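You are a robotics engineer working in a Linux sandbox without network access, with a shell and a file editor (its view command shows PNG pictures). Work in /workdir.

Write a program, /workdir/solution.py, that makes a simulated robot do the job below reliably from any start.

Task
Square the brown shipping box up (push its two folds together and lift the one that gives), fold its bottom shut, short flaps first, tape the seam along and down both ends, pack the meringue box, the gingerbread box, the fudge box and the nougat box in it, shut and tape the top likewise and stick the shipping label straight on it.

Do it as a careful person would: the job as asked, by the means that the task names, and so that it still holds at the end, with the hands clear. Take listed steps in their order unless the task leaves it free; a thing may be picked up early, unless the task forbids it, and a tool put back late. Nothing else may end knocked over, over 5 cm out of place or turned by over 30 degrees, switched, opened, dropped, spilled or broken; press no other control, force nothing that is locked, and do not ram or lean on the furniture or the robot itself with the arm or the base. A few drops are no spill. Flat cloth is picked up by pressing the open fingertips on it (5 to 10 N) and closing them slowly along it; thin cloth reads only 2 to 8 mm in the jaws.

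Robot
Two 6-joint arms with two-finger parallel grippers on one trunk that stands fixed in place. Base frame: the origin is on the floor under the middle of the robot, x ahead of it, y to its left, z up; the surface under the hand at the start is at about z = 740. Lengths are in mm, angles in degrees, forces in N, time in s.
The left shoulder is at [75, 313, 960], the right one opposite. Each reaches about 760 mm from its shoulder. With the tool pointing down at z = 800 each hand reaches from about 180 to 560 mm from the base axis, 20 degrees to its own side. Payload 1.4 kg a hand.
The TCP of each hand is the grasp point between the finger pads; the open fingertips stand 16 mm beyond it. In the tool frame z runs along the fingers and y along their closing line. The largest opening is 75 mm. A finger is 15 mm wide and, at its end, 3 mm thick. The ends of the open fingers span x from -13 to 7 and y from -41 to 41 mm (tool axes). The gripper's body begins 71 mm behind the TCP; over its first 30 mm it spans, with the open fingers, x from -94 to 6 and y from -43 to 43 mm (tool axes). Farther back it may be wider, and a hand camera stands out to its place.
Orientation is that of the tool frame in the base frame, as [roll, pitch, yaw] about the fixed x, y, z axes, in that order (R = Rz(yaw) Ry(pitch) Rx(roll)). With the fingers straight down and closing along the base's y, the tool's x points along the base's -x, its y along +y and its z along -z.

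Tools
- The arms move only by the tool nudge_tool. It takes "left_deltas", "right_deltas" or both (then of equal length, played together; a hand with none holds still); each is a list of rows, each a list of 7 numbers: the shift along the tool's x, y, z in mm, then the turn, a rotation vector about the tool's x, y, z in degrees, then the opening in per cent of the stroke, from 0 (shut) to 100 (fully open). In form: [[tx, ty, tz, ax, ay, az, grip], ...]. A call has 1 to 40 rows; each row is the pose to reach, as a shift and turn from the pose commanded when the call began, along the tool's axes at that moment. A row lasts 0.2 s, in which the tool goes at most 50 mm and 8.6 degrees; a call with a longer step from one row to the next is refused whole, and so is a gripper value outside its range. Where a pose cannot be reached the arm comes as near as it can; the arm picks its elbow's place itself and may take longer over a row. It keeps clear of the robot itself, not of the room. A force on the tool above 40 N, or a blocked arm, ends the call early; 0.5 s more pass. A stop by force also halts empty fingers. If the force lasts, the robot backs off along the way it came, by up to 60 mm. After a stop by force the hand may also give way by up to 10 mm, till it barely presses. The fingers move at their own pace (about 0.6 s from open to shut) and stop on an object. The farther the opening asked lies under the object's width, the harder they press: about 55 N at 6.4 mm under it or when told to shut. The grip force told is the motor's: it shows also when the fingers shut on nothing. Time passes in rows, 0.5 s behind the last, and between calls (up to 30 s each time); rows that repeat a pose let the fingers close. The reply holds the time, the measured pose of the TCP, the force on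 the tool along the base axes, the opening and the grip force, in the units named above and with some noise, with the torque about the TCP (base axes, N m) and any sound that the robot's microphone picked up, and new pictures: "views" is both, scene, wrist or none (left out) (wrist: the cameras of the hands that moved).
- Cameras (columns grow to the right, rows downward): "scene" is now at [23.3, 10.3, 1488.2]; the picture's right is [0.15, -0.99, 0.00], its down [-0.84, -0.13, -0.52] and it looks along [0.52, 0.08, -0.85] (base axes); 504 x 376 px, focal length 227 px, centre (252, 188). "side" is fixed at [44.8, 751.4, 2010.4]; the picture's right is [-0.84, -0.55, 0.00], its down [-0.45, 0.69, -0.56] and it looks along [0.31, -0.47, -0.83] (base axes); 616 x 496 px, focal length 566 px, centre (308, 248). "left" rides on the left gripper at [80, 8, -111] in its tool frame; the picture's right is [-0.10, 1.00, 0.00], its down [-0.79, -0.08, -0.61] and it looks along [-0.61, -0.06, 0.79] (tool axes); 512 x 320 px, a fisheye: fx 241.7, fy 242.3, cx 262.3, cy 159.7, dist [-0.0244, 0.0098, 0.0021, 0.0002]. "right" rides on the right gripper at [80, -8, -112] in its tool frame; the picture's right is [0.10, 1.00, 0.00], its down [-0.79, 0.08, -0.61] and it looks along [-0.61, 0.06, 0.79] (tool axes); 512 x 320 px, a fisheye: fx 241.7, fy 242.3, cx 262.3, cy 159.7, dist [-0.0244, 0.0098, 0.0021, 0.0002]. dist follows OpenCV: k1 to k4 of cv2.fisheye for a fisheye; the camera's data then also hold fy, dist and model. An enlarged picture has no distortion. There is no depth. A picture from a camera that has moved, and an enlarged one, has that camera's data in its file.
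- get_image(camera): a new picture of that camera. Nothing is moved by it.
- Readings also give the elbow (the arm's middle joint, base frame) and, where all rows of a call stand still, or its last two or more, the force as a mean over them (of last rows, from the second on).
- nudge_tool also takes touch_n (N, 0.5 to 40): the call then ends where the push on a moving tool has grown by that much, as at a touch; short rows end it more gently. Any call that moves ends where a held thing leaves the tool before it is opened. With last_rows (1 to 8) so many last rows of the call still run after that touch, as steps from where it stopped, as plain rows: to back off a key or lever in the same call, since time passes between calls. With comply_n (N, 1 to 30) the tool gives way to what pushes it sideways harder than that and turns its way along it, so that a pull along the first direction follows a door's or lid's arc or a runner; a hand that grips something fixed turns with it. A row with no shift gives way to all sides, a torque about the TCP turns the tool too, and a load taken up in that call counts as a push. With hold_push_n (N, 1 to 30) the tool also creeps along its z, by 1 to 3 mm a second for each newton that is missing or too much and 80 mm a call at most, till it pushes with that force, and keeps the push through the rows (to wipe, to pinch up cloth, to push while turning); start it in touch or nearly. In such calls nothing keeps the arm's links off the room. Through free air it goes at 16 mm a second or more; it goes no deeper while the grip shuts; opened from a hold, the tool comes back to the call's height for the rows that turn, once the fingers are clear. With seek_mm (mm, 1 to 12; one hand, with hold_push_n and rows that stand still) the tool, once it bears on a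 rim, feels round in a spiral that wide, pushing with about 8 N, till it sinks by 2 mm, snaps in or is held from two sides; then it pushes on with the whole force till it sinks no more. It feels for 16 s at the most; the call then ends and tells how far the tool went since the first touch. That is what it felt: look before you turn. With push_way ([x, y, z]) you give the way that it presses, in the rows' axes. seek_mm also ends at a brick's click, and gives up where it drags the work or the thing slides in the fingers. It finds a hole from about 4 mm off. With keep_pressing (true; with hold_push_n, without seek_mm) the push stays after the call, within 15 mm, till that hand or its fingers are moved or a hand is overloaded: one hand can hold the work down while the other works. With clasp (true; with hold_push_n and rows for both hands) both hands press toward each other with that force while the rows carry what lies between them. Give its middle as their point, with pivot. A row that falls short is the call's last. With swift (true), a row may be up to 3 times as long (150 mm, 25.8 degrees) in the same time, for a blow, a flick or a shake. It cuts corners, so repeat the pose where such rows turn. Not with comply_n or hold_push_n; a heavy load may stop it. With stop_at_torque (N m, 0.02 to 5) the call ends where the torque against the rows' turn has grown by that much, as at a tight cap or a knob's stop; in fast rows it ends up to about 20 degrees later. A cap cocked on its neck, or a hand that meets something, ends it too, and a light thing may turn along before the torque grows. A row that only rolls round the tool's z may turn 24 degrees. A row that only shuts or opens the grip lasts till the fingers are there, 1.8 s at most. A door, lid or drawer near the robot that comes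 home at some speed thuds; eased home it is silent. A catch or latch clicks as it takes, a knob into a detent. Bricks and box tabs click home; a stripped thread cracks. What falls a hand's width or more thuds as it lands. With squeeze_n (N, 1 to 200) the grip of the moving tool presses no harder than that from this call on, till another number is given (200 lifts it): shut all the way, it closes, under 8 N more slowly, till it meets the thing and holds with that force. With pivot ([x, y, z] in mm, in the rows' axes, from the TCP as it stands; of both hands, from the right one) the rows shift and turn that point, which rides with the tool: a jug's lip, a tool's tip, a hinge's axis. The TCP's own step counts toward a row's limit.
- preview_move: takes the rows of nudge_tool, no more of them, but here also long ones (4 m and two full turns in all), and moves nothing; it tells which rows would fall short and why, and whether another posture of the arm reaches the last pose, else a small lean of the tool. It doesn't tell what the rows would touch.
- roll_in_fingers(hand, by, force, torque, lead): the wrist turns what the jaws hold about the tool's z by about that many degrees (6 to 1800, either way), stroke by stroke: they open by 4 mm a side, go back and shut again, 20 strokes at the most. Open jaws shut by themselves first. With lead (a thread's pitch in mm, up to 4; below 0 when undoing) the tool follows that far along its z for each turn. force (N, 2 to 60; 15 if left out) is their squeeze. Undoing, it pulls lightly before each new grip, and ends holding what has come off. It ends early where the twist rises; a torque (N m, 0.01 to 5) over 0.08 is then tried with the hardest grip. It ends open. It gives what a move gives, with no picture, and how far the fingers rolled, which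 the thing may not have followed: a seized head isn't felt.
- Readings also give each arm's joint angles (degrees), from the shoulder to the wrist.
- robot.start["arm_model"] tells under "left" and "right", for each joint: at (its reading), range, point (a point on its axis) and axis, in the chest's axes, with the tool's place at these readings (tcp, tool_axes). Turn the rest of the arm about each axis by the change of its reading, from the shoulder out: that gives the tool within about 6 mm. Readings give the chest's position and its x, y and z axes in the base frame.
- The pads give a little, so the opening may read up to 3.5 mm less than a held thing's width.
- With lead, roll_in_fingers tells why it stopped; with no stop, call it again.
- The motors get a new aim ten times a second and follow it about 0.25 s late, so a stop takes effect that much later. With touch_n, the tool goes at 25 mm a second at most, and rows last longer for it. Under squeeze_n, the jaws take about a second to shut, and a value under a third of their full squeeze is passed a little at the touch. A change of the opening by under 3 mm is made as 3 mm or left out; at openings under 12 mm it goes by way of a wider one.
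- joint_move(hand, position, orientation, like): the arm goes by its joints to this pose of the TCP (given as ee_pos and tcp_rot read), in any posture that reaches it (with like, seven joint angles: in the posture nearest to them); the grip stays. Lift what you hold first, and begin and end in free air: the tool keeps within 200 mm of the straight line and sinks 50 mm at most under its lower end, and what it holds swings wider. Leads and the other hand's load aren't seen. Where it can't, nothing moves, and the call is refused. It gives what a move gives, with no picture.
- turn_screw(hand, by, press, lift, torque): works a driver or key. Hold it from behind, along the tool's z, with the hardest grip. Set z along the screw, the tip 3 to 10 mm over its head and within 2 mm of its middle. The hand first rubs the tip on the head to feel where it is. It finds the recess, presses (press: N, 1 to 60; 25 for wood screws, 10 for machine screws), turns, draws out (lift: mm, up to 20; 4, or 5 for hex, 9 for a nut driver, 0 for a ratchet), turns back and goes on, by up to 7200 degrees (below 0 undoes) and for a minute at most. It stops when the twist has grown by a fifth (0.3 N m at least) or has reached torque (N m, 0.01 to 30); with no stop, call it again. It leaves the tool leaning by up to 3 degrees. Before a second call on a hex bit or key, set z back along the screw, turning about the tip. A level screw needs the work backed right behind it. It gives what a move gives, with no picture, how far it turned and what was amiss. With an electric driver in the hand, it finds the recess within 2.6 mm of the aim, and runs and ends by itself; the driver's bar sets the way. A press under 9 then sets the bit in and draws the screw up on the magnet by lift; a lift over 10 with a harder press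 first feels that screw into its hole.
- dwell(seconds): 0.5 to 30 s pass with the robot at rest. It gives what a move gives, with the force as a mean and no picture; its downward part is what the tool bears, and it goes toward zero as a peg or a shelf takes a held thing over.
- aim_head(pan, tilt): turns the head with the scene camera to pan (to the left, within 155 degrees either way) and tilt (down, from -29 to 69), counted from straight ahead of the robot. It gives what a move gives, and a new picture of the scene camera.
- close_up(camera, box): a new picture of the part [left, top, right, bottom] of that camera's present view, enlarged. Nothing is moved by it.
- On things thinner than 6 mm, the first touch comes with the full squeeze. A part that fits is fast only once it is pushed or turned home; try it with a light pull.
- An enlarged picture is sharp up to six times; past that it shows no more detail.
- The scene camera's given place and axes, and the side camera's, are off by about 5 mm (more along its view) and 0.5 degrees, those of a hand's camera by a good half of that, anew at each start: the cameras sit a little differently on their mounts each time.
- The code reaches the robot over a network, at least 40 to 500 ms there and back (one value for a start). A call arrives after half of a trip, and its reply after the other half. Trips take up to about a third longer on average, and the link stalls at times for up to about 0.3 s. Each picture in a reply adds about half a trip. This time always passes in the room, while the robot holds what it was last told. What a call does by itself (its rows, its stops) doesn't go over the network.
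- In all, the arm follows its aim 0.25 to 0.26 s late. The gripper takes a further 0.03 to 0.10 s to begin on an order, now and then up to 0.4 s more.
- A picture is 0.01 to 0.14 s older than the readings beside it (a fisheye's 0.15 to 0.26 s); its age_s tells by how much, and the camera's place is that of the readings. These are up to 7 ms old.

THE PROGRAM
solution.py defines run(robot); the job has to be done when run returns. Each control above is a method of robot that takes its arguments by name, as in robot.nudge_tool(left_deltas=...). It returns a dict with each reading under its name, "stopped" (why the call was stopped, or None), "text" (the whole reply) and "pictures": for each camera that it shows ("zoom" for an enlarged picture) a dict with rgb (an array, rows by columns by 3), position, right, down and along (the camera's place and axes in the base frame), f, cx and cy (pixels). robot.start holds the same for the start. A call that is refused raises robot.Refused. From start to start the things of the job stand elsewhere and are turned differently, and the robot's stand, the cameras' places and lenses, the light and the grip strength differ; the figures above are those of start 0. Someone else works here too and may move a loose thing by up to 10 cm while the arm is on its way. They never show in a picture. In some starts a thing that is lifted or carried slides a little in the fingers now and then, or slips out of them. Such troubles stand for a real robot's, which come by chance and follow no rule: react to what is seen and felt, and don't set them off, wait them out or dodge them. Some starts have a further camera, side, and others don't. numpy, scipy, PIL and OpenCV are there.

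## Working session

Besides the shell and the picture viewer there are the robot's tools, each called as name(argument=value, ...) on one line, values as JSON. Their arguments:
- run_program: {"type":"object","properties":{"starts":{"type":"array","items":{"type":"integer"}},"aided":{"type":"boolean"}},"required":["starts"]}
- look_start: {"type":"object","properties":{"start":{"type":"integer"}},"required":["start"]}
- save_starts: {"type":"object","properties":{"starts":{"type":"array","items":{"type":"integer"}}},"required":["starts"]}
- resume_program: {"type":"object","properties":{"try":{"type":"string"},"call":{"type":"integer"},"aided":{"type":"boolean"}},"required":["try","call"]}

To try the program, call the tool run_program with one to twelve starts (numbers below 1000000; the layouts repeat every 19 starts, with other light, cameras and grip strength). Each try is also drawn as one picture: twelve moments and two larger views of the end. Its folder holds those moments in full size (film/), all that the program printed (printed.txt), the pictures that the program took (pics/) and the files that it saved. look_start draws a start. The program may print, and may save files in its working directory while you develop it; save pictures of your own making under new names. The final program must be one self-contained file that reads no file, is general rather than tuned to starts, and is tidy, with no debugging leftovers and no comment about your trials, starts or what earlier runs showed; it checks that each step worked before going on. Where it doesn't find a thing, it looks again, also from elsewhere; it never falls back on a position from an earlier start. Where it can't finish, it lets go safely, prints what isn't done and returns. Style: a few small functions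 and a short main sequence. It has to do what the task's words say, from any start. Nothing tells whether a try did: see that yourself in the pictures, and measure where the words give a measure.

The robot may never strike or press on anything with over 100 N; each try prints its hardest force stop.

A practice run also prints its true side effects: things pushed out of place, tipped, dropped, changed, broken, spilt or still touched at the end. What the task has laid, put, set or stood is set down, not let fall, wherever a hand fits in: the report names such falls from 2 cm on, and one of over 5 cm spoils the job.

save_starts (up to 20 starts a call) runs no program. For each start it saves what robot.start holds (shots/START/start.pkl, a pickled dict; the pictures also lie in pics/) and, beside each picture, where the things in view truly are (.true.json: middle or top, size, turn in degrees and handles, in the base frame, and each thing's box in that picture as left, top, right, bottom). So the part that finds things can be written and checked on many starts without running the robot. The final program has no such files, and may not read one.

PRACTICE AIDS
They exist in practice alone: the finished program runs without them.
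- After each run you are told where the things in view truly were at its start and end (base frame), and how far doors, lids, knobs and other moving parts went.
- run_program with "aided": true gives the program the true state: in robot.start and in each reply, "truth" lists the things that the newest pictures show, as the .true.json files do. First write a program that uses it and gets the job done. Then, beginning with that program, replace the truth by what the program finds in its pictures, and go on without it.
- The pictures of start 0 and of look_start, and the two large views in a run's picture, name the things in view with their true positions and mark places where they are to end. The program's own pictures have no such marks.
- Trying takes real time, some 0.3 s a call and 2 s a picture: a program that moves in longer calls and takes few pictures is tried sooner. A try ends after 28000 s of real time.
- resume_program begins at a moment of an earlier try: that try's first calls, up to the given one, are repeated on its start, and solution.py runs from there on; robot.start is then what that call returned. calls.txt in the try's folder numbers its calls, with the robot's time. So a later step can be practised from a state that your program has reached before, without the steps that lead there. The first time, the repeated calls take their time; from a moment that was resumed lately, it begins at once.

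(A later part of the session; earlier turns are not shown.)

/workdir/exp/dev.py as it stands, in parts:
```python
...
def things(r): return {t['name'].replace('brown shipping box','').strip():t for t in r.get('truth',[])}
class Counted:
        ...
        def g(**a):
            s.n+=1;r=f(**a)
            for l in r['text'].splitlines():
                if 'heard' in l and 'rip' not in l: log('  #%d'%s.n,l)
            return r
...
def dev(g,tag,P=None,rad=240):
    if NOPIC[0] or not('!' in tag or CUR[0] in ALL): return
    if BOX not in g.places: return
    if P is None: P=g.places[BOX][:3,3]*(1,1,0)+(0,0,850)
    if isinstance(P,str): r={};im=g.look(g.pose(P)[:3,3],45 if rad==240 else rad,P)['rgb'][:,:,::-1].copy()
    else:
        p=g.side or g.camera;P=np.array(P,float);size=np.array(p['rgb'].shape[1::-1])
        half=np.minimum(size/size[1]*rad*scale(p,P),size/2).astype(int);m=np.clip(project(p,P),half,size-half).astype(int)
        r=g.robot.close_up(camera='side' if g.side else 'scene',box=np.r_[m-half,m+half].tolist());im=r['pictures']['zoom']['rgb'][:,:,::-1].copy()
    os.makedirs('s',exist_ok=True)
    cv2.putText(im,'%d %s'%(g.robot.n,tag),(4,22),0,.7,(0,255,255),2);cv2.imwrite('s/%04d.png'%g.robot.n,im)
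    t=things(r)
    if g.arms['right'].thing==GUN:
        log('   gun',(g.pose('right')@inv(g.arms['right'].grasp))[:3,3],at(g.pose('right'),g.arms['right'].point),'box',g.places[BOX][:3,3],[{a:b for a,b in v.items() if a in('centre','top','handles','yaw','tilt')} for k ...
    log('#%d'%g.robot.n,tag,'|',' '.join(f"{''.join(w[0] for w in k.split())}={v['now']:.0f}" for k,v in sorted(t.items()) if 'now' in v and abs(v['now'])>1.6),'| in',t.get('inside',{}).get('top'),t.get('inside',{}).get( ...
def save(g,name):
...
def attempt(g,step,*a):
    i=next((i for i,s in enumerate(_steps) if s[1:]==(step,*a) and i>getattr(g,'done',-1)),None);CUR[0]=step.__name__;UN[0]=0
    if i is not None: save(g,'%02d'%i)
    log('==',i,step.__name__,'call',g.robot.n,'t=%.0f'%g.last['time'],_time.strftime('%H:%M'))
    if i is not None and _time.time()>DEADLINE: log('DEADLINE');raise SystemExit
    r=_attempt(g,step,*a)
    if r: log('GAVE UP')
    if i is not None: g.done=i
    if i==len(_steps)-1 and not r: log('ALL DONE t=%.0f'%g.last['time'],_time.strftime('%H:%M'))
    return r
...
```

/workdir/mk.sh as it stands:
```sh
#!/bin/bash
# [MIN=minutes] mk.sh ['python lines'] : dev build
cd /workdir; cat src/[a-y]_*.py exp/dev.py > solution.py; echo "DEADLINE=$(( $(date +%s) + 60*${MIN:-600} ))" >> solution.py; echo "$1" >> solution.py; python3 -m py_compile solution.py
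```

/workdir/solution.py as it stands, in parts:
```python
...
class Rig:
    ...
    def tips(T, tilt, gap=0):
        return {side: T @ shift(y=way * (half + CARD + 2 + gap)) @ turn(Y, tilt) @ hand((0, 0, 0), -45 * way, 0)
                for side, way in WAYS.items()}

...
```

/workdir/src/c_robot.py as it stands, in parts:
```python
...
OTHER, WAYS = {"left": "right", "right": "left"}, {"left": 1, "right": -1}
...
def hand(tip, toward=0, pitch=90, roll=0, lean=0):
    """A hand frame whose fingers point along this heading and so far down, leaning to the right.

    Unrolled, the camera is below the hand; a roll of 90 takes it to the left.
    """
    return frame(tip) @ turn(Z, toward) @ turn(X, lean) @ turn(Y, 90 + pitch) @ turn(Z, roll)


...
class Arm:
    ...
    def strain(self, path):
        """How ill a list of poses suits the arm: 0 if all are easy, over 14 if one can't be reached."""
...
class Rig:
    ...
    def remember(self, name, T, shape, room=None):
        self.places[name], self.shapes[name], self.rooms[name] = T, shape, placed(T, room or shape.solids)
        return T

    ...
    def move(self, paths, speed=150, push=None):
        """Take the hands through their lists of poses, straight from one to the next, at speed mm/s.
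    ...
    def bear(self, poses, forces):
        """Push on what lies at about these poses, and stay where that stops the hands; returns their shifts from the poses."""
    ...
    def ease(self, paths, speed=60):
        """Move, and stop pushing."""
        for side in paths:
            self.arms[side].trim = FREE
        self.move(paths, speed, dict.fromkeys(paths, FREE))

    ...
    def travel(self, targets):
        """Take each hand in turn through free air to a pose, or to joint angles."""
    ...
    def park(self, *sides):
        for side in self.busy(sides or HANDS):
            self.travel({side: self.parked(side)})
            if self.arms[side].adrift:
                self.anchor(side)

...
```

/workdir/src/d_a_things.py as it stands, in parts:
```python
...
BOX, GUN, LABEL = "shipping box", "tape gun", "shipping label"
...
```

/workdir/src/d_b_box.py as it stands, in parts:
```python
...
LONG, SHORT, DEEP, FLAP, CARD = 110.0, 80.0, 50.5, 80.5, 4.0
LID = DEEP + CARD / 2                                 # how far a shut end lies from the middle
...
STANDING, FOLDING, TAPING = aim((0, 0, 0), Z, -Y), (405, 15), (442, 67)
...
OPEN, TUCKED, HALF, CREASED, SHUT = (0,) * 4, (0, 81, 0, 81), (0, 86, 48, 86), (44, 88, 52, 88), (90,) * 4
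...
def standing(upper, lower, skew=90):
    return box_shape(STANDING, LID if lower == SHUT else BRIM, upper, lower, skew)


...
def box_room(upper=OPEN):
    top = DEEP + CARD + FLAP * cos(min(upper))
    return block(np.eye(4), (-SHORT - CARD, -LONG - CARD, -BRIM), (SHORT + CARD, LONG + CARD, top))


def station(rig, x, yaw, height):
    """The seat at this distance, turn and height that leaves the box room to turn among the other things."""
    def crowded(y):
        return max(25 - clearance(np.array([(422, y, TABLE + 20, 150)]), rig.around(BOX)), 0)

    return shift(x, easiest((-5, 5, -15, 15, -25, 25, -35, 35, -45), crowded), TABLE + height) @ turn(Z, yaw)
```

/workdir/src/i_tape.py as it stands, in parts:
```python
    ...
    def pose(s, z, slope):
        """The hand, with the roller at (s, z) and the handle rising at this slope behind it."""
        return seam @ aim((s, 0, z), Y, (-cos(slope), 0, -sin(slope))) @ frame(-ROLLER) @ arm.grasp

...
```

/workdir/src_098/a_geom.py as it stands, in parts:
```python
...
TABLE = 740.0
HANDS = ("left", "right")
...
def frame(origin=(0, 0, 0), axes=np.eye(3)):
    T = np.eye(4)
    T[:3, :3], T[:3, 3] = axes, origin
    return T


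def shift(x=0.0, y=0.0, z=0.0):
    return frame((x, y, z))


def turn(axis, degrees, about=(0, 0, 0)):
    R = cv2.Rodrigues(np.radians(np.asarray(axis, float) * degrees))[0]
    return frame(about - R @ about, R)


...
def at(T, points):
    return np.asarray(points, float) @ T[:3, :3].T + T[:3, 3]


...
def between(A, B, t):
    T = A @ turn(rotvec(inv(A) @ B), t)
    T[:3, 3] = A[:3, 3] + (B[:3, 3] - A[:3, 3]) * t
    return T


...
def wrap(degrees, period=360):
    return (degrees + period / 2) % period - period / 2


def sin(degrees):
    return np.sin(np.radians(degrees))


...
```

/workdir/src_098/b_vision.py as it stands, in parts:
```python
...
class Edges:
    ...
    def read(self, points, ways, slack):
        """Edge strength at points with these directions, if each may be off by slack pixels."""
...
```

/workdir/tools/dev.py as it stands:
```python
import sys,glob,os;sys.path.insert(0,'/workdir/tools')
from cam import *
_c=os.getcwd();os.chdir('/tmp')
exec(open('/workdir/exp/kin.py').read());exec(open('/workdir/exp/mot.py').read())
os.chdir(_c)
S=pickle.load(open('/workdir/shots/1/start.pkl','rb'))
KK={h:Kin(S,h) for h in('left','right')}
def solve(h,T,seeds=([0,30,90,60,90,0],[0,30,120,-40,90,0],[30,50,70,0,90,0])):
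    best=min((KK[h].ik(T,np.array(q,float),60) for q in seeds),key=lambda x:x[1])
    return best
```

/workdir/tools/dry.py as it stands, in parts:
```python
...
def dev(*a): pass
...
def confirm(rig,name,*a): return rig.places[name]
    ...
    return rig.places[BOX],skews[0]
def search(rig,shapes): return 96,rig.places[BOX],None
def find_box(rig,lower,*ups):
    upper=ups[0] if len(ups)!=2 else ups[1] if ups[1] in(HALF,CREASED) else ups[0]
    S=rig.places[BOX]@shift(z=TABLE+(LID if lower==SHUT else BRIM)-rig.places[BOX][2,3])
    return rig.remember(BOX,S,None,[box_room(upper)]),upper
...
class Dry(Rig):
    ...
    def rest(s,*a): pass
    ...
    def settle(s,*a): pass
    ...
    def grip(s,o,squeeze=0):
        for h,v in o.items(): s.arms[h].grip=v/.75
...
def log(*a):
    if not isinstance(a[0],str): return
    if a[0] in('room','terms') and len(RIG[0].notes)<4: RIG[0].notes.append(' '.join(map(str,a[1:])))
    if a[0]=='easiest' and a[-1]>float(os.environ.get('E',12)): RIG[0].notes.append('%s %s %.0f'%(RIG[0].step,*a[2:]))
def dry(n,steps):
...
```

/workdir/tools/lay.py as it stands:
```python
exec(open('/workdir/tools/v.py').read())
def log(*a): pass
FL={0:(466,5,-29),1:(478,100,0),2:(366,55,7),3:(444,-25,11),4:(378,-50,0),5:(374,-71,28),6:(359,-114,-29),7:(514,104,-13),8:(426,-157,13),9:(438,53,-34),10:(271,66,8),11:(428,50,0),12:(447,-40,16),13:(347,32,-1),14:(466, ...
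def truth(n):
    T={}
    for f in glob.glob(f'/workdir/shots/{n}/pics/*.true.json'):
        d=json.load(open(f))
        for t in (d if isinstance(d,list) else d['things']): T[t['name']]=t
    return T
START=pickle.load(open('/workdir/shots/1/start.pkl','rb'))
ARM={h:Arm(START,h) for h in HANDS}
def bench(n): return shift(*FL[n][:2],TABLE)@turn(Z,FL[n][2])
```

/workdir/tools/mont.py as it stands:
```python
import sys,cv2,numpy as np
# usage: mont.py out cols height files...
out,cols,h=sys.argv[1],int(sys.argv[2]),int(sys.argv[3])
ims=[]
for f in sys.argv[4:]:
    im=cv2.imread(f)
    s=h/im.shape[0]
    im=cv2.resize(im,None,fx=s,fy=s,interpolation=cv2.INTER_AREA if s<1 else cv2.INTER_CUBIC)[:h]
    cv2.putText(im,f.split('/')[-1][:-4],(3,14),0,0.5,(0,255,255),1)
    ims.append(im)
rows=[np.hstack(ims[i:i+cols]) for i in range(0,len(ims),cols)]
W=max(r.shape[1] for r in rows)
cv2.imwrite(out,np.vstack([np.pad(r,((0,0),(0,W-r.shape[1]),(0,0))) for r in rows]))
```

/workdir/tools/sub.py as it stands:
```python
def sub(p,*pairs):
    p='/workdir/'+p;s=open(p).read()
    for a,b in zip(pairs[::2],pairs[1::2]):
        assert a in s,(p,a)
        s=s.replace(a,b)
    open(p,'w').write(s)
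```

```bash
cd /workdir; cat > src/f_clasp.py <<'E'

# ---------------------------------------------------------------- turning the box

CLASP = {"left": (-8, 78, 0, 28), "right": (0, 78, 0, -28)}   # how the shut tips meet the long walls
SQUEEZE = 7


def clasping(T, gap=0):
    """The hands on the long walls, on the y axis of the frame T."""
    return {side: T @ turn(X, -90 * way) @ hand((0, 0, SHORT + CARD + 1 + gap), *CLASP[side]) for side, way in WAYS.items()}


def upend(rig, hold, landing):
    """Clasp the box off its middle and lift it, so that it swings round under the tips; land it over its lowest edge.

    hold and landing are frames midway between the tips.
    """
    def carry(T, force, speed, height=None):
        T = T if height is None else shift(z=TABLE + height - T[2, 3]) @ T
        rig.move(clasping(T), speed, {side: -way * force * T[:3, 1] for side, way in WAYS.items()})

    rig.grip(dict.fromkeys(HANDS, 0))
    rig.travel({side: shift(z=70) @ T for side, T in clasping(hold, 35).items()})
    confirm(rig, BOX)
    rig.move(clasping(hold, 16), 100)
    rig.settle(*HANDS)
    carry(hold, 0, 40)
    carry(hold, SQUEEZE, 40)
    dev(rig, "clasp")
    above = landing @ shift(-75)
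    carry(between(hold, above, 0.3), SQUEEZE, 40, 142)
    dev(rig, "lift!")
    carry(between(hold, above, 0.6), SQUEEZE, 25, 179)
    rig.rest(1)
    dev(rig, "hangs")
    carry(above, SQUEEZE - 1, 40, 179)
    dev(rig, "turned!")
    carry(between(above, landing, 0.2), SQUEEZE - 1, 30, 164)
    carry(landing, SQUEEZE - 1, 30, 139)
    dev(rig, "lower")
    carry(shift(z=-6) @ landing, 5, 30)
    dev(rig, "down")
    carry(shift(z=-3) @ landing, 0, 60)
    rig.move({side: [T, shift(z=70) @ clasping(landing, 40)[side]] for side, T in clasping(landing, 20).items()}, 80)


def turn_over(rig):
    """Turn the box end over end, from its open flaps onto its taped bottom."""
    if search(rig, {OPEN: standing(SHUT, OPEN), SHUT: standing(OPEN, SHUT)})[0] == OPEN:
        seat, _ = find_box(rig, OPEN, SHUT)
        spot, across = station(rig, TAPING[0] - 25, TAPING[1], LID), turn(Z, -90)
        upend(rig, seat @ across @ shift(-25, 0, -37), spot @ across @ shift(25, 0, 39))
        rig.remember(BOX, spot @ shift(y=-25), standing(OPEN, SHUT), [box_room()])
        rig.park()
    find_box(rig, SHUT, OPEN)
E
python3 - <<'E'
exec(open('/workdir/tools/sub.py').read())
sub('exp/dev.py',"""    log('#%d'%g.robot.n,tag,""","""    if CUR[0]=='turn_over': log('   box',[(k,{a:b for a,b in v.items() if a in('centre','top','yaw','tilt')}) for k,v in t.items() if k in('','inside')],'mid',(g.pose('left')+g.pose('right'))[:3,3]/2)
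    log('#%d'%g.robot.n,tag,""",
"_time.strftime('%H:%M'))\n    if i is not None and","_time.strftime('%H:%M'),'cpu %.0f'%_time.process_time())\n    if i is not None and")
sub('tools/dry.py','def search(rig,shapes): return 96,rig.places[BOX],None','def search(rig,shapes): return (OPEN if OPEN in shapes else 96),rig.places[BOX],None')
E
grep -h "== 9 " runs/098_start*/log.txt; grep -l "== 9 " runs/098_start*/log.txt; grep -hE "lift!|turned!" runs/098_start*/log.txt | cut -c1-200; (E=8 python3 tools/dry.py 'range(0,19,2)' 'range(5,19)' > /tmp/d0.txt 2>&1 &  E=8 python3 tools/dry.py 'range(1,19,2)' 'range(5,19)' > /tmp/d1.txt 2>&1; wait; cat /tmp/d0.txt /tmp/d1.txt | cut -c1-900)
```

```text
== 9 turn_over call 521 t=928 19:02
== 9 turn_over call 471 t=894 19:00
== 9 turn_over call 562 t=1195 19:07
== 9 turn_over call 549 t=1153 19:07
== 9 turn_over call 485 t=871 18:59
== 9 turn_over call 623 t=1082 19:07
== 9 turn_over call 610 t=1135 19:04
runs/098_start10/log.txt
runs/098_start14/log.txt
runs/098_start17/log.txt
runs/098_start2/log.txt
runs/098_start4/log.txt
runs/098_start6/log.txt
runs/098_start9/log.txt
#536 lift! | bbf=90 bw=91 fbf=90 lbf=90 lw=89 rbf=90 | in [459.0, -1.0, 948.0] -26.0 | tips [433.9  94.5 871.5] [371.  -56.3 889.2] | F [10  6 -3] [-2 -7 -6]
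#540 turned! | bbf=90 bw=91 fbf=90 lbf=90 lw=89 | in [402.0, 3.0, 810.0] 156.0 | tips [400.2  90.2 918.4] [338.  -60.8 922.5] | F [-9  5 -2] [-9 -5 -3]
#486 lift! | bbf=90 bw=91 fbf=90 lbf=90 lw=89 | in [454.0, -11.0, 946.0] -23.0 | tips [429.9  85.6 872.5] [370.3 -67.4 884.1] | F [ 8  5 -4] [-2 -8 -7]
#490 turned! | bbf=90 bw=91 fbf=90 lbf=90 lw=89 rbf=90 | in [406.0, -4.0, 825.0] 157.0 | tips [399.7  89.1 921.2] [336.  -63.  916.2] | F [-9  6 -2] [-10  -4  -3]
#577 lift! | bbf=90 bw=91 fbf=90 lbf=90 lw=89 rbf=90 | in [455.0, -23.0, 947.0] -24.0 | tips [431.1  70.4 873.3] [371.9 -83.2 886.2] | F [ 8  1 -3] [-2 -8 -6]
#581 turned! | bbf=90 bw=91 fbf=90 lbf=90 lw=89 rbf=90 | in [392.0, 3.0, 828.0] 156.0 | tips [399.1  80.6 917.4] [339.5 -73.4 919.2] | F [-7  6 -2] [-10  -5  -3]
#564 lift! | bbf=90 bw=91 fbf=90 lbf=90 lw=89 rbf=90 rw=89 | in [457.0, -9.0, 948.0] -25.0 | tips [434.5  83.6 872.2] [371.  -67.  888.2] | F [10  4 -3] [-3 -7 -7]
#568 turned! | bbf=90 bw=91 fbf=90 rbf=90 rw=89 | in [393.0, -6.0, 748.0] 160.0 | tips [394.1  75.8 926.1] [343.7 -46.2 941.6] | F [-10   2  -2] [-7  0 -2]
#500 lift! | bbf=90 bw=91 fbf=90 lbf=90 lw=89 rbf=90 | in [459.0, -11.0, 946.0] -23.0 | tips [430.8  83.9 877.8] [372.1 -68.6 885.1] | F [10  5 -4] [-2 -7 -6]
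#504 turned! | bbf=90 bw=91 fbf=90 lbf=90 lw=89 rbf=90 | in [401.0, 10.0, 842.0] 154.0 | tips [399.2  90.2 924. ] [337.7 -63.1 919.4] | F [-8  6 -2] [-9 -4 -4]
#637 lift! | bbf=90 bw=91 fbf=90 lbf=90 lw=89 rbf=90 | in [459.0, -37.0, 949.0] -25.0 | tips [435.8  65.  872.9] [373.5 -84.2 891.3] | F [ 9  3 -4] [-2 -7 -6]
#641 turned! | bbf=90 bw=91 fbf=90 lw=89 rw=89 | in [345.0, -17.0, 748.0] 154.0 | tips [396.1  56.6 924.3] [345.9 -69.3 939.1] | F [-6  3 -1] [-6  0 -2]
#625 lift! | bbf=90 bw=91 fbf=90 lbf=90 lw=89 rbf=90 | in [458.0, -9.0, 947.0] -25.0 | tips [437.4  84.4 877.5] [376.5 -67.  889.4] | F [10  4 -3] [-1 -6 -7]
#629 turned! | bbf=90 bw=91 fbf=90 lbf=90 lw=89 rbf=90 | in [390.0, 15.0, 837.0] 155.0 | tips [401.6  90.4 922.7] [342.5 -63.7 919.7] | F [-9  5 -1] [-9 -5 -3]
Traceback (most recent call last):
  File "/workdir/tools/dry.py", line 89, in <module>
    g=dry(n,eval(sys.argv[2]) if len(sys.argv)>2 else range(30))
  File "/workdir/tools/dry.py", line 81, in dry
    if i in steps: step(g,*a)
                   ~~~~^^^^^^
  File "/workdir/src/i_tape.py", line 160, in tape
    raise Miss("the tape has gaps")
Miss: the tape has gaps
Traceback (most recent call last):
  File "/workdir/tools/dry.py", line 89, in <module>
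    g=dry(n,eval(sys.argv[2]) if len(sys.argv)>2 else range(30))
  File "/workdir/tools/dry.py", line 81, in dry
    if i in steps: step(g,*a)
                   ~~~~^^^^^^
  File "/workdir/src/i_tape.py", line 160, in tape
    raise Miss("the tape has gaps")
Miss: the tape has gaps
```

```bash
cd /workdir; python3 - <<'E'
exec(open('/workdir/tools/sub.py').read())
sub('tools/dry.py','upper=ups[0] if len(ups)!=2 else','upper=ups[0] if len(ups)!=2 or ups[0]==SHUT else')
E
cat > d.sh <<'E'
#!/bin/bash
cd /workdir; python3 tools/dry.py 'range(0,19,2)' "$1" > /tmp/d0.txt 2>&1 &  python3 tools/dry.py 'range(1,19,2)' "$1" > /tmp/d1.txt 2>&1; wait; cat /tmp/d0.txt /tmp/d1.txt | sort -n | cut -c1-900
E
chmod +x d.sh; time E=8 ./d.sh 'range(5,19)'
```

```text
0 7tape r-easel -32 lift_gun:64; 8put_gu r-easel -34 put_gun:92; 12pack r-easel -0 take_sweet:36; 16tape r-easel -32 lift_gun:64; 17put_gu r-easel -34 put_gun:92 
1  
2  
3  
4  
5  
6 16tape r-limit 0 roll:71 
7  
8 7tape r-easel -19 lift_gun:64; 8put_gu r-easel -22 put_gun:92; 16tape r-easel -19 lift_gun:64; 17put_gu r-easel -22 put_gun:92 
9  
10  ['13pack [78, -20, 0] 12']
11  
12  
13  
14  
15  
16  
17 7tape r-easel -66 lift_gun:64; 8put_gu r-easel -69 put_gun:92; 16tape r-easel -66 lift_gun:64; 17put_gu r-easel -69 put_gun:92 
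18  
real	1m7.684s
user	2m6.954s
sys	0m0.379s
```

```bash
cd /workdir; ./mk.sh 'RESUME=("098_start2",9);LAST=9;ALL={"turn_over"};TRIES=1'
```

```text
(no output)
```

resume_program(try="098_start2", call=549, aided=true)

```text
start 2: the program ran to its end; ended at 1223 s after 34 calls; force stops 0; side effects: none; picture: runs/099_start2/film.png
truly, at the start (base frame, mm): meringue box middle [299.0, 331.0, 761.0], turned 21.0 degrees; brown shipping box inside top [312.0, 129.0, 823.0], turned -83.0 degrees; gingerbread box middle [307.0, 452.0, 757.0], turned -174.0 degrees; fudge box middle [294.0, -393.0, 755.0], turned -6.0 degrees; nougat box middle [421.0, -422.0, 754.0], turned -126.0 degrees; shipping label middle [443.0, 361.0, 815.0], turned -109.0 degrees; label feeder middle [467.0, 353.0, 777.0], turned -109.0 degrees; brown shipping box left wall middle [352.0, 164.0, 748.0], turned to 2.0 degrees (shut 90.0, open 0.0); brown shipping box left top flap middle [439.0, 174.0, 748.0], turned to 0.0 degrees (shut 90.0, open 0.0); brown shipping box left bottom flap middle [266.0, 154.0, 748.0], turned to 0.0 degrees (shut 90.0, open 0.0); red tape gun middle [415.0, -233.0, 769.0], turned -13.0 degrees; short toadstool stem middle [348.0, -620.0, 777.0], turned -90.0 degrees; brown shipping box front top flap middle [447.0, 145.0, 742.0], turned to 0.0 degrees (shut 90.0, open 0.0); brown shipping box front bottom flap middle [265.0, 124.0, 742.0], turned to 0.0 degrees (shut 90.0, open 0.0); chocolate fir middle [448.0, -620.0, 795.0], turned -90.0 degrees; tall toadstool stem middle [398.0, -670.0, 788.0], turned -90.0 degrees
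truly, at the end (base frame, mm): brown shipping box middle [538.0, -114.0, 871.0], turned 3.0 degrees; meringue box middle [299.0, 331.0, 761.0], turned 21.0 degrees; brown shipping box inside top [534.0, -32.0, 916.0], turned 3.0 degrees; gingerbread box middle [307.0, 452.0, 757.0], turned -174.0 degrees; fudge box middle [294.0, -393.0, 755.0], turned -6.0 degrees; nougat box middle [421.0, -422.0, 754.0], turned -126.0 degrees; shipping label middle [443.0, 361.0, 815.0], turned -109.0 degrees; short toadstool stem middle [348.0, -620.0, 777.0], turned -90.0 degrees; chocolate fir middle [448.0, -620.0, 795.0], turned -90.0 degrees; tall toadstool stem middle [398.0, -670.0, 788.0], turned -90.0 degrees; label feeder middle [467.0, 353.0, 777.0], turned -109.0 degrees; chocolate fir middle [448.0, -670.0, 795.0], turned -90.0 degrees; short toadstool stem middle [348.0, -720.0, 777.0], turned -90.0 degrees; cake pillar middle [498.0, -620.0, 801.0], turned -90.0 degrees; cake pillar middle [498.0, -670.0, 801.0], turned -90.0 degrees; drying block middle [423.0, -695.0, 754.0], turned -90.0 degrees
truly, parts that move: brown shipping box left wall turns from 90 (shut) to 0 (open) degrees: 2 at the start, 2 to 135 on the way, 89 at the end; brown shipping box left top flap turns from 90 (shut) to 0 (open) degrees: 0 at the start, 0 to 0 on the way, 0 at the end; brown shipping box left bottom flap turns from 90 (shut) to 0 (open) degrees: 0 at the start, -0.3 to 136 on the way, 89.9 at the end; brown shipping box front top flap turns from 90 (shut) to 0 (open) degrees: 0 at the start, -3.2 to 3.9 on the way, 0.9 at the end; brown shipping box front bottom flap turns from 90 (shut) to 0 (open) degrees: 0 at the start, -1.5 to 90.3 on the way, 90 at the end; brown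 shipping box back wall turns from 90 (shut) to 0 (open) degrees: 178 at the start, 45 to 178 on the way, 91 at the end; brown shipping box back bottom flap turns from 90 (shut) to 0 (open) degrees: 0 at the start, -2 to 90.3 on the way, 90.2 at the end; brown shipping box back top flap turns from 90 (shut) to 0 (open) degrees: 0 at the start, -1.7 to 4.5 on the way, -0.1 at the end
```

```bash
cd /workdir; cut -c1-260 runs/099*/log.txt
```

```text
== 9 turn_over call 549 t=1153 20:17 cpu 1
search (0, 0, 0, 0) [441.5  -5.8 871. ] 66.9 0.46 0.91 (0, 0, 0, 0):1.46 (90, 90, 90, 90):1.17
search (90, 90, 90, 90) [441.6  -5.8 871. ] 66.9 0.46 0.91 (90, 90, 90, 90):1.46
flaps (90, 90, 90, 90) [441.4  -5.6 871. ] 66.9 0.46
easiest 0 -5 0.0
confirm shipping box [ 0.2 -0.2] 0.48 [ 0.  -0.1] 0.48
   box [('', {'centre': [412.0, -78.0, 873.0], 'yaw': -23.0, 'tilt': 90}), ('inside', {'top': [444.0, -2.0, 917.0], 'yaw': -23.0})] mid [416.2   3.7 828.5]
#564 clasp | bbf=90 bw=91 fbf=90 lbf=90 lw=89 rbf=90 | in [444.0, -2.0, 917.0] -23.0 | tips [446.1  80.3 822.3] [386.3 -72.8 834.7] | F [11  8 -3] [-8 -9  3]
   box [('', {'centre': [452.0, -97.0, 896.0], 'yaw': -21.0, 'tilt': 90}), ('inside', {'top': [494.0, -25.0, 939.0], 'yaw': -21.0})] mid [401.9   6.2 875.1]
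#566 lift! | bbf=90 bw=91 fbf=90 lbf=90 lw=89 rbf=90 | in [494.0, -25.0, 939.0] -21.0 | tips [432.   83.2 869.7] [371.8 -70.8 880.5] | F [11  7 -3] [ 3 -7 -5]
   box [('inside', {'top': [498.0, -16.0, 916.0], 'yaw': -3.0})] mid [384.    8.8 924.2]
#569 hangs | bbf=90 bw=91 fbf=90 lbf=90 lw=89 rbf=90 rw=89 | in [498.0, -16.0, 916.0] -3.0 | tips [407.8  75.8 914.5] [360.2 -58.2 933.9] | F [ 8  2 -3] [ 1 -1 -6]
   box [('inside', {'top': [498.0, -16.0, 916.0], 'yaw': -3.0})] mid [367.2  12.2 924.8]
#571 turned! | bbf=90 bw=91 fbf=90 lbf=90 lw=89 rbf=90 rw=89 | in [498.0, -16.0, 916.0] -3.0 | tips [391.   80.5 916.1] [343.4 -56.  933.5] | F [11  2 -1] [ 6  0 -2]
   box [('', {'centre': [538.0, -113.0, 871.0], 'yaw': 3.0, 'tilt': 90}), ('inside', {'top': [534.0, -32.0, 916.0], 'yaw': 3.0})] mid [432.1 -15.5 888.5]
#574 lower | bbf=90 bw=91 fbf=90 lbf=90 lw=89 rbf=90 | in [534.0, -32.0, 916.0] 3.0 | tips [457.2  47.6 883.6] [407.  -78.7 893.4] | F [-13   0   1] [-7  0  1]
   box [('', {'centre': [538.0, -114.0, 871.0], 'yaw': 3.0, 'tilt': 90}), ('inside', {'top': [534.0, -32.0, 916.0], 'yaw': 3.0})] mid [431.3 -16.9 833. ]
#576 down | bbf=90 bw=91 fbf=90 lbf=90 lw=89 | in [534.0, -32.0, 916.0] 3.0 | tips [457.8  47.7 830. ] [404.8 -81.5 835.9] | F [-1  1  3] [0 0 5]
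search (0, 0, 0, 0) [533.  -30.3 792.5] 94.9 0.29 0.91 (0, 0, 0, 0):1.29
search (0, 0, 0, 0) [531.4 -30.1 792.5] 93.8 0.4 0.79 (0, 0, 0, 0):1.40
search (0, 0, 0, 0) [531.8 -29.9 792.5] 94.9 0.31 0.85 (0, 0, 0, 0):1.31
flaps (-3, 0, 0, 3) [531.3 -27.7 792.5] 93.6 0.33
```

```bash
cd /workdir; cat > exp/fr.py <<'E'
def fr(rig):
    seat,_=find_box(rig,OPEN,SHUT)
    def boxat():
        r=rig.robot.close_up(camera='scene',box=[150,100,350,280]);t=things(r)['inside'];return np.array(t['top'][:2]),t['yaw']
    p0,_=boxat();s0=seat.copy();way=1
    for op,al,be in ((0,25,0),(0,36,0),(0,0,0),(0,-20,0),(0,-32,0),(0,0,14),(0,0,24),(0,0,34),(0,24,14),(0,24,24),(0,30,32),(0,-20,22),(20,0,10),(20,25,20)):
        p,yaw=boxat();seat=shift(*(p-p0))@s0
        tw=-40
        T=frame(at(seat,(0,0,LID)))@hand((0,0,0),tw,90-al,0,-be)@shift(y=0)
        T=shift(z=op/2*sin(be))@T
        log('try',op,al,be,round(rig.arms['left'].strain(T)))
        rig.grip({'left':op})
        rig.move({'left':shift(z=25)@T},100) if al!=25 or be else rig.travel({'left':shift(z=25)@T})
        rig.move({'left':T},40)
        S=rig.bear({'left':T},{'left':-7*Z})['left'];a=rig.pose('left')[:3,3];p,_=boxat()
        d=-way*seat[:3,1];way=-way
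        rig.move({'left':frame(15*d)@S@T},20,{'left':-7*Z+4.0*d});rig.rest()
        b=rig.pose('left')[:3,3];q,yaw=boxat()
        log('RESULT',op,al,be,'tip',b-a,'box',q-p,yaw)
        rig.ease({'left':[rig.pose('left'),shift(z=25)@rig.pose('left')]})
E
./mk.sh "$(cat exp/fr.py)"'
RESUME=("098_start2",9);LAST=9;TRIES=1;_steps[9]=("fr",fr)'
```

```text
(no output)
```

resume_program(try="098_start2", call=549, aided=true)

```text
start 2: the program ran to its end; ended at 1299 s after 61 calls; force stops 0; side effects: none; picture: runs/100_start2/film.png
truly, at the start (base frame, mm): meringue box middle [299.0, 331.0, 761.0], turned 21.0 degrees; brown shipping box inside top [312.0, 129.0, 823.0], turned -83.0 degrees; gingerbread box middle [307.0, 452.0, 757.0], turned -174.0 degrees; fudge box middle [294.0, -393.0, 755.0], turned -6.0 degrees; nougat box middle [421.0, -422.0, 754.0], turned -126.0 degrees; shipping label middle [443.0, 361.0, 815.0], turned -109.0 degrees; label feeder middle [467.0, 353.0, 777.0], turned -109.0 degrees; brown shipping box left wall middle [352.0, 164.0, 748.0], turned to 2.0 degrees (shut 90.0, open 0.0); brown shipping box left top flap middle [439.0, 174.0, 748.0], turned to 0.0 degrees (shut 90.0, open 0.0); brown shipping box left bottom flap middle [266.0, 154.0, 748.0], turned to 0.0 degrees (shut 90.0, open 0.0); red tape gun middle [415.0, -233.0, 769.0], turned -13.0 degrees; short toadstool stem middle [348.0, -620.0, 777.0], turned -90.0 degrees; brown shipping box front top flap middle [447.0, 145.0, 742.0], turned to 0.0 degrees (shut 90.0, open 0.0); brown shipping box front bottom flap middle [265.0, 124.0, 742.0], turned to 0.0 degrees (shut 90.0, open 0.0); chocolate fir middle [448.0, -620.0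, 795.0], turned -90.0 degrees; tall toadstool stem middle [398.0, -670.0, 788.0], turned -90.0 degrees
truly, at the end (base frame, mm): brown shipping box middle [437.0, -51.0, 871.0], turned -23.0 degrees; meringue box middle [299.0, 331.0, 761.0], turned 21.0 degrees; brown shipping box inside top [468.0, 24.0, 916.0], turned -23.0 degrees; gingerbread box middle [307.0, 452.0, 757.0], turned -174.0 degrees; fudge box middle [294.0, -393.0, 755.0], turned -6.0 degrees; nougat box middle [421.0, -422.0, 754.0], turned -126.0 degrees; shipping label middle [443.0, 361.0, 815.0], turned -109.0 degrees; short toadstool stem middle [348.0, -620.0, 777.0], turned -90.0 degrees; chocolate fir middle [448.0, -620.0, 795.0], turned -90.0 degrees; tall toadstool stem middle [398.0, -670.0, 788.0], turned -90.0 degrees; label feeder middle [467.0, 353.0, 777.0], turned -109.0 degrees; chocolate fir middle [448.0, -670.0, 795.0], turned -90.0 degrees; short toadstool stem middle [348.0, -720.0, 777.0], turned -90.0 degrees; cake pillar middle [498.0, -620.0, 801.0], turned -90.0 degrees; cake pillar middle [498.0, -670.0, 801.0], turned -90.0 degrees; drying block middle [423.0, -695.0, 754.0], turned -90.0 degrees
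truly, parts that move: brown shipping box left wall turns from 90 (shut) to 0 (open) degrees: 2 at the start, 2 to 89.1 on the way, 89.1 at the end; brown shipping box left top flap turns from 90 (shut) to 0 (open) degrees: 0 at the start, 0 to 0 on the way, 0 at the end; brown shipping box left bottom flap turns from 90 (shut) to 0 (open) degrees: 0 at the start, 0 to 90.7 on the way, 90 at the end; brown shipping box front top flap turns from 90 (shut) to 0 (open) degrees: 0 at the start, 0 to 1.8 on the way, 1.1 at the end; brown shipping box front bottom flap turns from 90 (shut) to 0 (open) degrees: 0 at the start, 0 to 90.4 on the way, 90.3 at the end; brown shipping box back bottom flap turns from 90 (shut) to 0 (open) degrees: 90.3 at the start, 89.5 to 90.3 on the way, 89.5 at the end; brown shipping box right bottom flap turns from 90 (shut) to 0 (open) degrees: 90 at the start, 90 to 90 on the way, 90 at the end; brown shipping box back wall turns from 90 (shut) to 0 (open) degrees: 91 at the start, 90.9 to 91 on the way, 90.9 at the end
Stopped, because stopped in row 35 (left hand): the arm was blocked (hand on something outside); the commanded pose is now the measured one. Not done: fr
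```

```bash
cd /workdir; grep -E "try|RESULT|MISS|STOP|bear" runs/100*/log.txt | cut -c1-200; tail -3 runs/100*/printed.txt
```

```text
try 0 25 0 0
bear {'left': array([-5.7, -3.3,  1.4])}
RESULT 0 25 0 tip [14.3 -4.4 -0.2] box [11. -6.] -23.0
try 0 36 0 0
bear {'left': array([ 0.7, -4.6,  1.4])}
RESULT 0 36 0 tip [-5.7  3.3 -0.2] box [-4.  2.] -23.0
try 0 0 0 78
bear {'left': array([ 9.7, -8.9,  1.3])}
RESULT 0 0 0 tip [ 0.9  3.3 -3.4] box [0. 0.] -23.0
try 0 -20 0 162
bear {'left': array([ 8.3, -8.8, -2.7])}
RESULT 0 -20 0 tip [-2.3 -3.6  2.1] box [-1. -2.] -23.0
try 0 -32 0 206
STOP stopped in row 35 (left hand): the arm was blocked (hand on something outside); the commanded pose is now the measured one [] [(array([38.7, 76.7, 12.8, 87. , 90.1,  1.8]), array([-0.7, 14.9, -2.
MISS fr stopped in row 35 (left hand): the arm was blocked (hand on something outside); the commanded pose is now the measured one
Stopped, because stopped in row 35 (left hand): the arm was blocked (hand on something outside); the commanded pose is now the measured one. Not done: fr
```

```bash
cd /workdir; python3 - <<'E'
exec(open('/workdir/tools/sub.py').read())
sub('exp/fr.py','((0,25,0),(0,36,0),(0,0,0),(0,-20,0),(0,-32,0),(0,0,14),(0,0,24),(0,0,34),(0,24,14),(0,24,24),(0,30,32),(0,-20,22),(20,0,10),(20,25,20))','((0,41,0),(0,32,15),(0,30,25),(0,22,22),(0,12,28),(0,0,24),(0,22,12),(20,28,15),(0,-20,18))',
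'''        tw=-40
''','''        tw=min(range(-180,180,10),key=lambda tw:rig.arms['left'].strain(frame(at(seat,(20,45,LID+25)))@hand((0,0,0),tw,90-al,0,-be))+abs(wrap(tw+40))/40)
''','T=frame(at(seat,(0,0,LID)))@hand','T=frame(at(seat,(20,45,LID)))@hand',
'''        rig.grip({'left':op})''','''        if rig.arms['left'].strain(T)>14: continue
        rig.grip({'left':op})''',"if al!=25 or be else","if al!=41 else",
"d=-way*seat[:3,1]","d=way*seat[:3,1]","frame(15*d)@S@T},20,{'left':-7*Z+4.0*d}","frame(20*d)@S@T},20,{'left':-7*Z+4.5*d}",
"p,yaw=boxat();seat=shift(*(p-p0))@s0","seat=shift(*(q-p0))@s0","way=1\n","way=1;q=p0\n")
E
./mk.sh "$(cat exp/fr.py)"'
RESUME=("098_start2",9);LAST=9;TRIES=1;_steps[9]=("fr",fr)'
```

```text
(no output)
```

resume_program(try="098_start2", call=549, aided=true)

```text
start 2: the program ran to its end; ended at 1328 s after 101 calls; force stops 0; side effects: none; picture: runs/101_start2/film.png
truly, at the start (base frame, mm): meringue box middle [299.0, 331.0, 761.0], turned 21.0 degrees; brown shipping box inside top [312.0, 129.0, 823.0], turned -83.0 degrees; gingerbread box middle [307.0, 452.0, 757.0], turned -174.0 degrees; fudge box middle [294.0, -393.0, 755.0], turned -6.0 degrees; nougat box middle [421.0, -422.0, 754.0], turned -126.0 degrees; shipping label middle [443.0, 361.0, 815.0], turned -109.0 degrees; label feeder middle [467.0, 353.0, 777.0], turned -109.0 degrees; brown shipping box left wall middle [352.0, 164.0, 748.0], turned to 2.0 degrees (shut 90.0, open 0.0); brown shipping box left top flap middle [439.0, 174.0, 748.0], turned to 0.0 degrees (shut 90.0, open 0.0); brown shipping box left bottom flap middle [266.0, 154.0, 748.0], turned to 0.0 degrees (shut 90.0, open 0.0); red tape gun middle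 [415.0, -233.0, 769.0], turned -13.0 degrees; short toadstool stem middle [348.0, -620.0, 777.0], turned -90.0 degrees; brown shipping box front top flap middle [447.0, 145.0, 742.0], turned to 0.0 degrees (shut 90.0, open 0.0); brown shipping box front bottom flap middle [265.0, 124.0, 742.0], turned to 0.0 degrees (shut 90.0, open 0.0); chocolate fir middle [448.0, -620.0, 795.0], turned -90.0 degrees; tall toadstool stem middle [398.0, -670.0, 788.0], turned -90.0 degrees
truly, at the end (base frame, mm): brown shipping box middle [458.0, -111.0, 871.0], turned -22.0 degrees; meringue box middle [299.0, 331.0, 761.0], turned 21.0 degrees; brown shipping box inside top [489.0, -36.0, 916.0], turned -22.0 degrees; gingerbread box middle [307.0, 452.0, 757.0], turned -174.0 degrees; fudge box middle [294.0, -393.0, 755.0], turned -6.0 degrees; nougat box middle [421.0, -422.0, 754.0], turned -126.0 degrees; shipping label middle [443.0, 361.0, 815.0], turned -109.0 degrees; brown shipping box left bottom flap middle [425.0, -10.0, 918.0], turned to 90.0 degrees (shut 90.0, open 0.0); brown shipping box back bottom flap middle [508.0, 1.0, 922.0], turned to 90.3 degrees (shut 90.0, open 0.0); brown shipping box front bottom flap middle [474.0, -74.0, 922.0], turned to 89.8 degrees (shut 90.0, open 0.0); brown shipping box left wall middle [387.0, 6.0, 871.0], turned to 89.0 degrees (shut 90.0, open 0.0); brown shipping box back wall middle [523.0, 39.0, 871.0], turned to 91.0 degrees (shut 90.0, open 0.0); brown shipping box right bottom flap middle [557.0, -63.0, 918.0], turned to 90.0 degrees (shut 90.0, open 0.0); brown shipping box left top flap middle [387.0, 6.0, 784.0], turned to 0.0 degrees (shut 90.0, open 0.0); brown shipping box right wall middle [594.0, -78.0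, 871.0], turned to 89.0 degrees (shut 90.0, open 0.0); brown shipping box back top flap middle [523.0, 40.0, 780.0], turned to -0.9 degrees (shut 90.0, open 0.0)
truly, parts that move: brown shipping box left wall turns from 90 (shut) to 0 (open) degrees: 2 at the start, 2 to 89 on the way, 89 at the end; brown shipping box left top flap turns from 90 (shut) to 0 (open) degrees: 0 at the start, 0 to 0 on the way, 0 at the end; brown shipping box left bottom flap turns from 90 (shut) to 0 (open) degrees: 0 at the start, 0 to 90 on the way, 90 at the end; brown shipping box front top flap turns from 90 (shut) to 0 (open) degrees: 0 at the start, 0 to 1.6 on the way, 1.5 at the end; brown shipping box front bottom flap turns from 90 (shut) to 0 (open) degrees: 0 at the start, 0 to 90.1 on the way, 89.8 at the end; brown shipping box back bottom flap turns from 90 (shut) to 0 (open) degrees: 90.3 at the start, 90.3 to 90.3 on the way, 90.3 at the end; brown shipping box back wall turns from 90 (shut) to 0 (open) degrees: 91 at the start, 91 to 91.1 on the way, 91 at the end; brown shipping box right bottom flap turns from 90 (shut) to 0 (open) degrees: 90 at the start, 90 to 90 on the way, 90 at the end
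```

```bash
cd /workdir; grep -E "try|RESULT|MISS|STOP|bear" runs/101*/log.txt | cut -c1-200; tail -3 runs/101*/printed.txt
```

```text
try 0 41 0 0
bear {'left': array([-1.8, -3.6,  1.4])}
RESULT 0 41 0 tip [-14.    5.8   2.6] box [-11.   5.] -23.0
try 0 32 15 0
bear {'left': array([-1.9, -1.3,  0.9])}
RESULT 0 32 15 tip [21.7 -9.5  0.2] box [ 19. -12.] -23.0
try 0 30 25 0
bear {'left': array([-0.8, -0.8,  0.8])}
RESULT 0 30 25 tip [-14.3   6.3   3.2] box [-12.   5.] -23.0
try 0 22 22 0
bear {'left': array([0.2, 2.1, 0.5])}
RESULT 0 22 22 tip [18.7 -9.2  0.3] box [17. -9.] -23.0
try 0 12 28 0
bear {'left': array([-1.3, -0.7,  1.1])}
RESULT 0 12 28 tip [-19.9   8.3   4.6] box [-17.   8.] -23.0
try 0 0 24 0
bear {'left': array([-0.1,  1.4, -1.2])}
RESULT 0 0 24 tip [20.4 -9.4 -0.1] box [19. -9.] -23.0
try 0 22 12 0
bear {'left': array([-0.6,  2.8,  1.8])}
RESULT 0 22 12 tip [-15.1   4.3   3.1] box [-11.   5.] -23.0
try 20 28 15 0
bear {'left': array([-3.4,  0.3,  1.1])}
RESULT 20 28 15 tip [21.3 -8.6  0. ] box [ 18. -10.] -23.0
try 0 -20 18 0
bear {'left': array([-1.9, -0.4,  1.5])}
RESULT 0 -20 18 tip [-12.8   4.8   2.6] box [-10.   4.] -23.0
```

```bash
cd /workdir; ls runs/099_start2/s runs/099_start2/film; python3 tools/mont.py view/a.png 3 500 runs/099_start2/s/*.png; tail -40 runs/099_start2/calls.txt | cut -c1-200
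```

```text
runs/099_start2/film:
00_0s.png
01_40s.png
02_83s.png
03_131s.png
04_200s.png
05_278s.png
06_397s.png
07_561s.png
08_736s.png
09_912s.png
10_1064s.png
11_1223s.png

runs/099_start2/s:
0564.png
0566.png
0569.png
0571.png
0574.png
0576.png
544 1144.7 s nudge_tool
545 1145.8 s nudge_tool
546 1147.7 s nudge_tool
547 1149.6 s nudge_tool
548 1153.0 s nudge_tool
549 1153.4 s close_up
550 1154.0 s close_up
551 1155.3 s close_up
552 1158.9 s nudge_tool
553 1162.9 s nudge_tool
554 1167.8 s nudge_tool
555 1169.3 s dwell
556 1169.7 s close_up
557 1173.2 s nudge_tool
558 1174.5 s nudge_tool
559 1175.8 s nudge_tool
560 1177.2 s nudge_tool
561 1178.5 s nudge_tool
562 1180.4 s nudge_tool
563 1182.1 s nudge_tool
564 1182.5 s close_up
565 1185.8 s nudge_tool
566 1186.3 s close_up
567 1190.2 s nudge_tool
568 1192.0 s dwell
569 1192.4 s close_up
570 1194.5 s nudge_tool
571 1194.9 s close_up
572 1197.2 s nudge_tool
573 1202.0 s nudge_tool
574 1202.3 s close_up
575 1206.4 s nudge_tool
576 1206.8 s close_up
577 1208.7 s nudge_tool
578 1212.0 s nudge_tool
579 1215.9 s nudge_tool
580 1220.8 s nudge_tool
581 1221.1 s close_up
582 1222.1 s close_up
583 1223.0 s close_up
```

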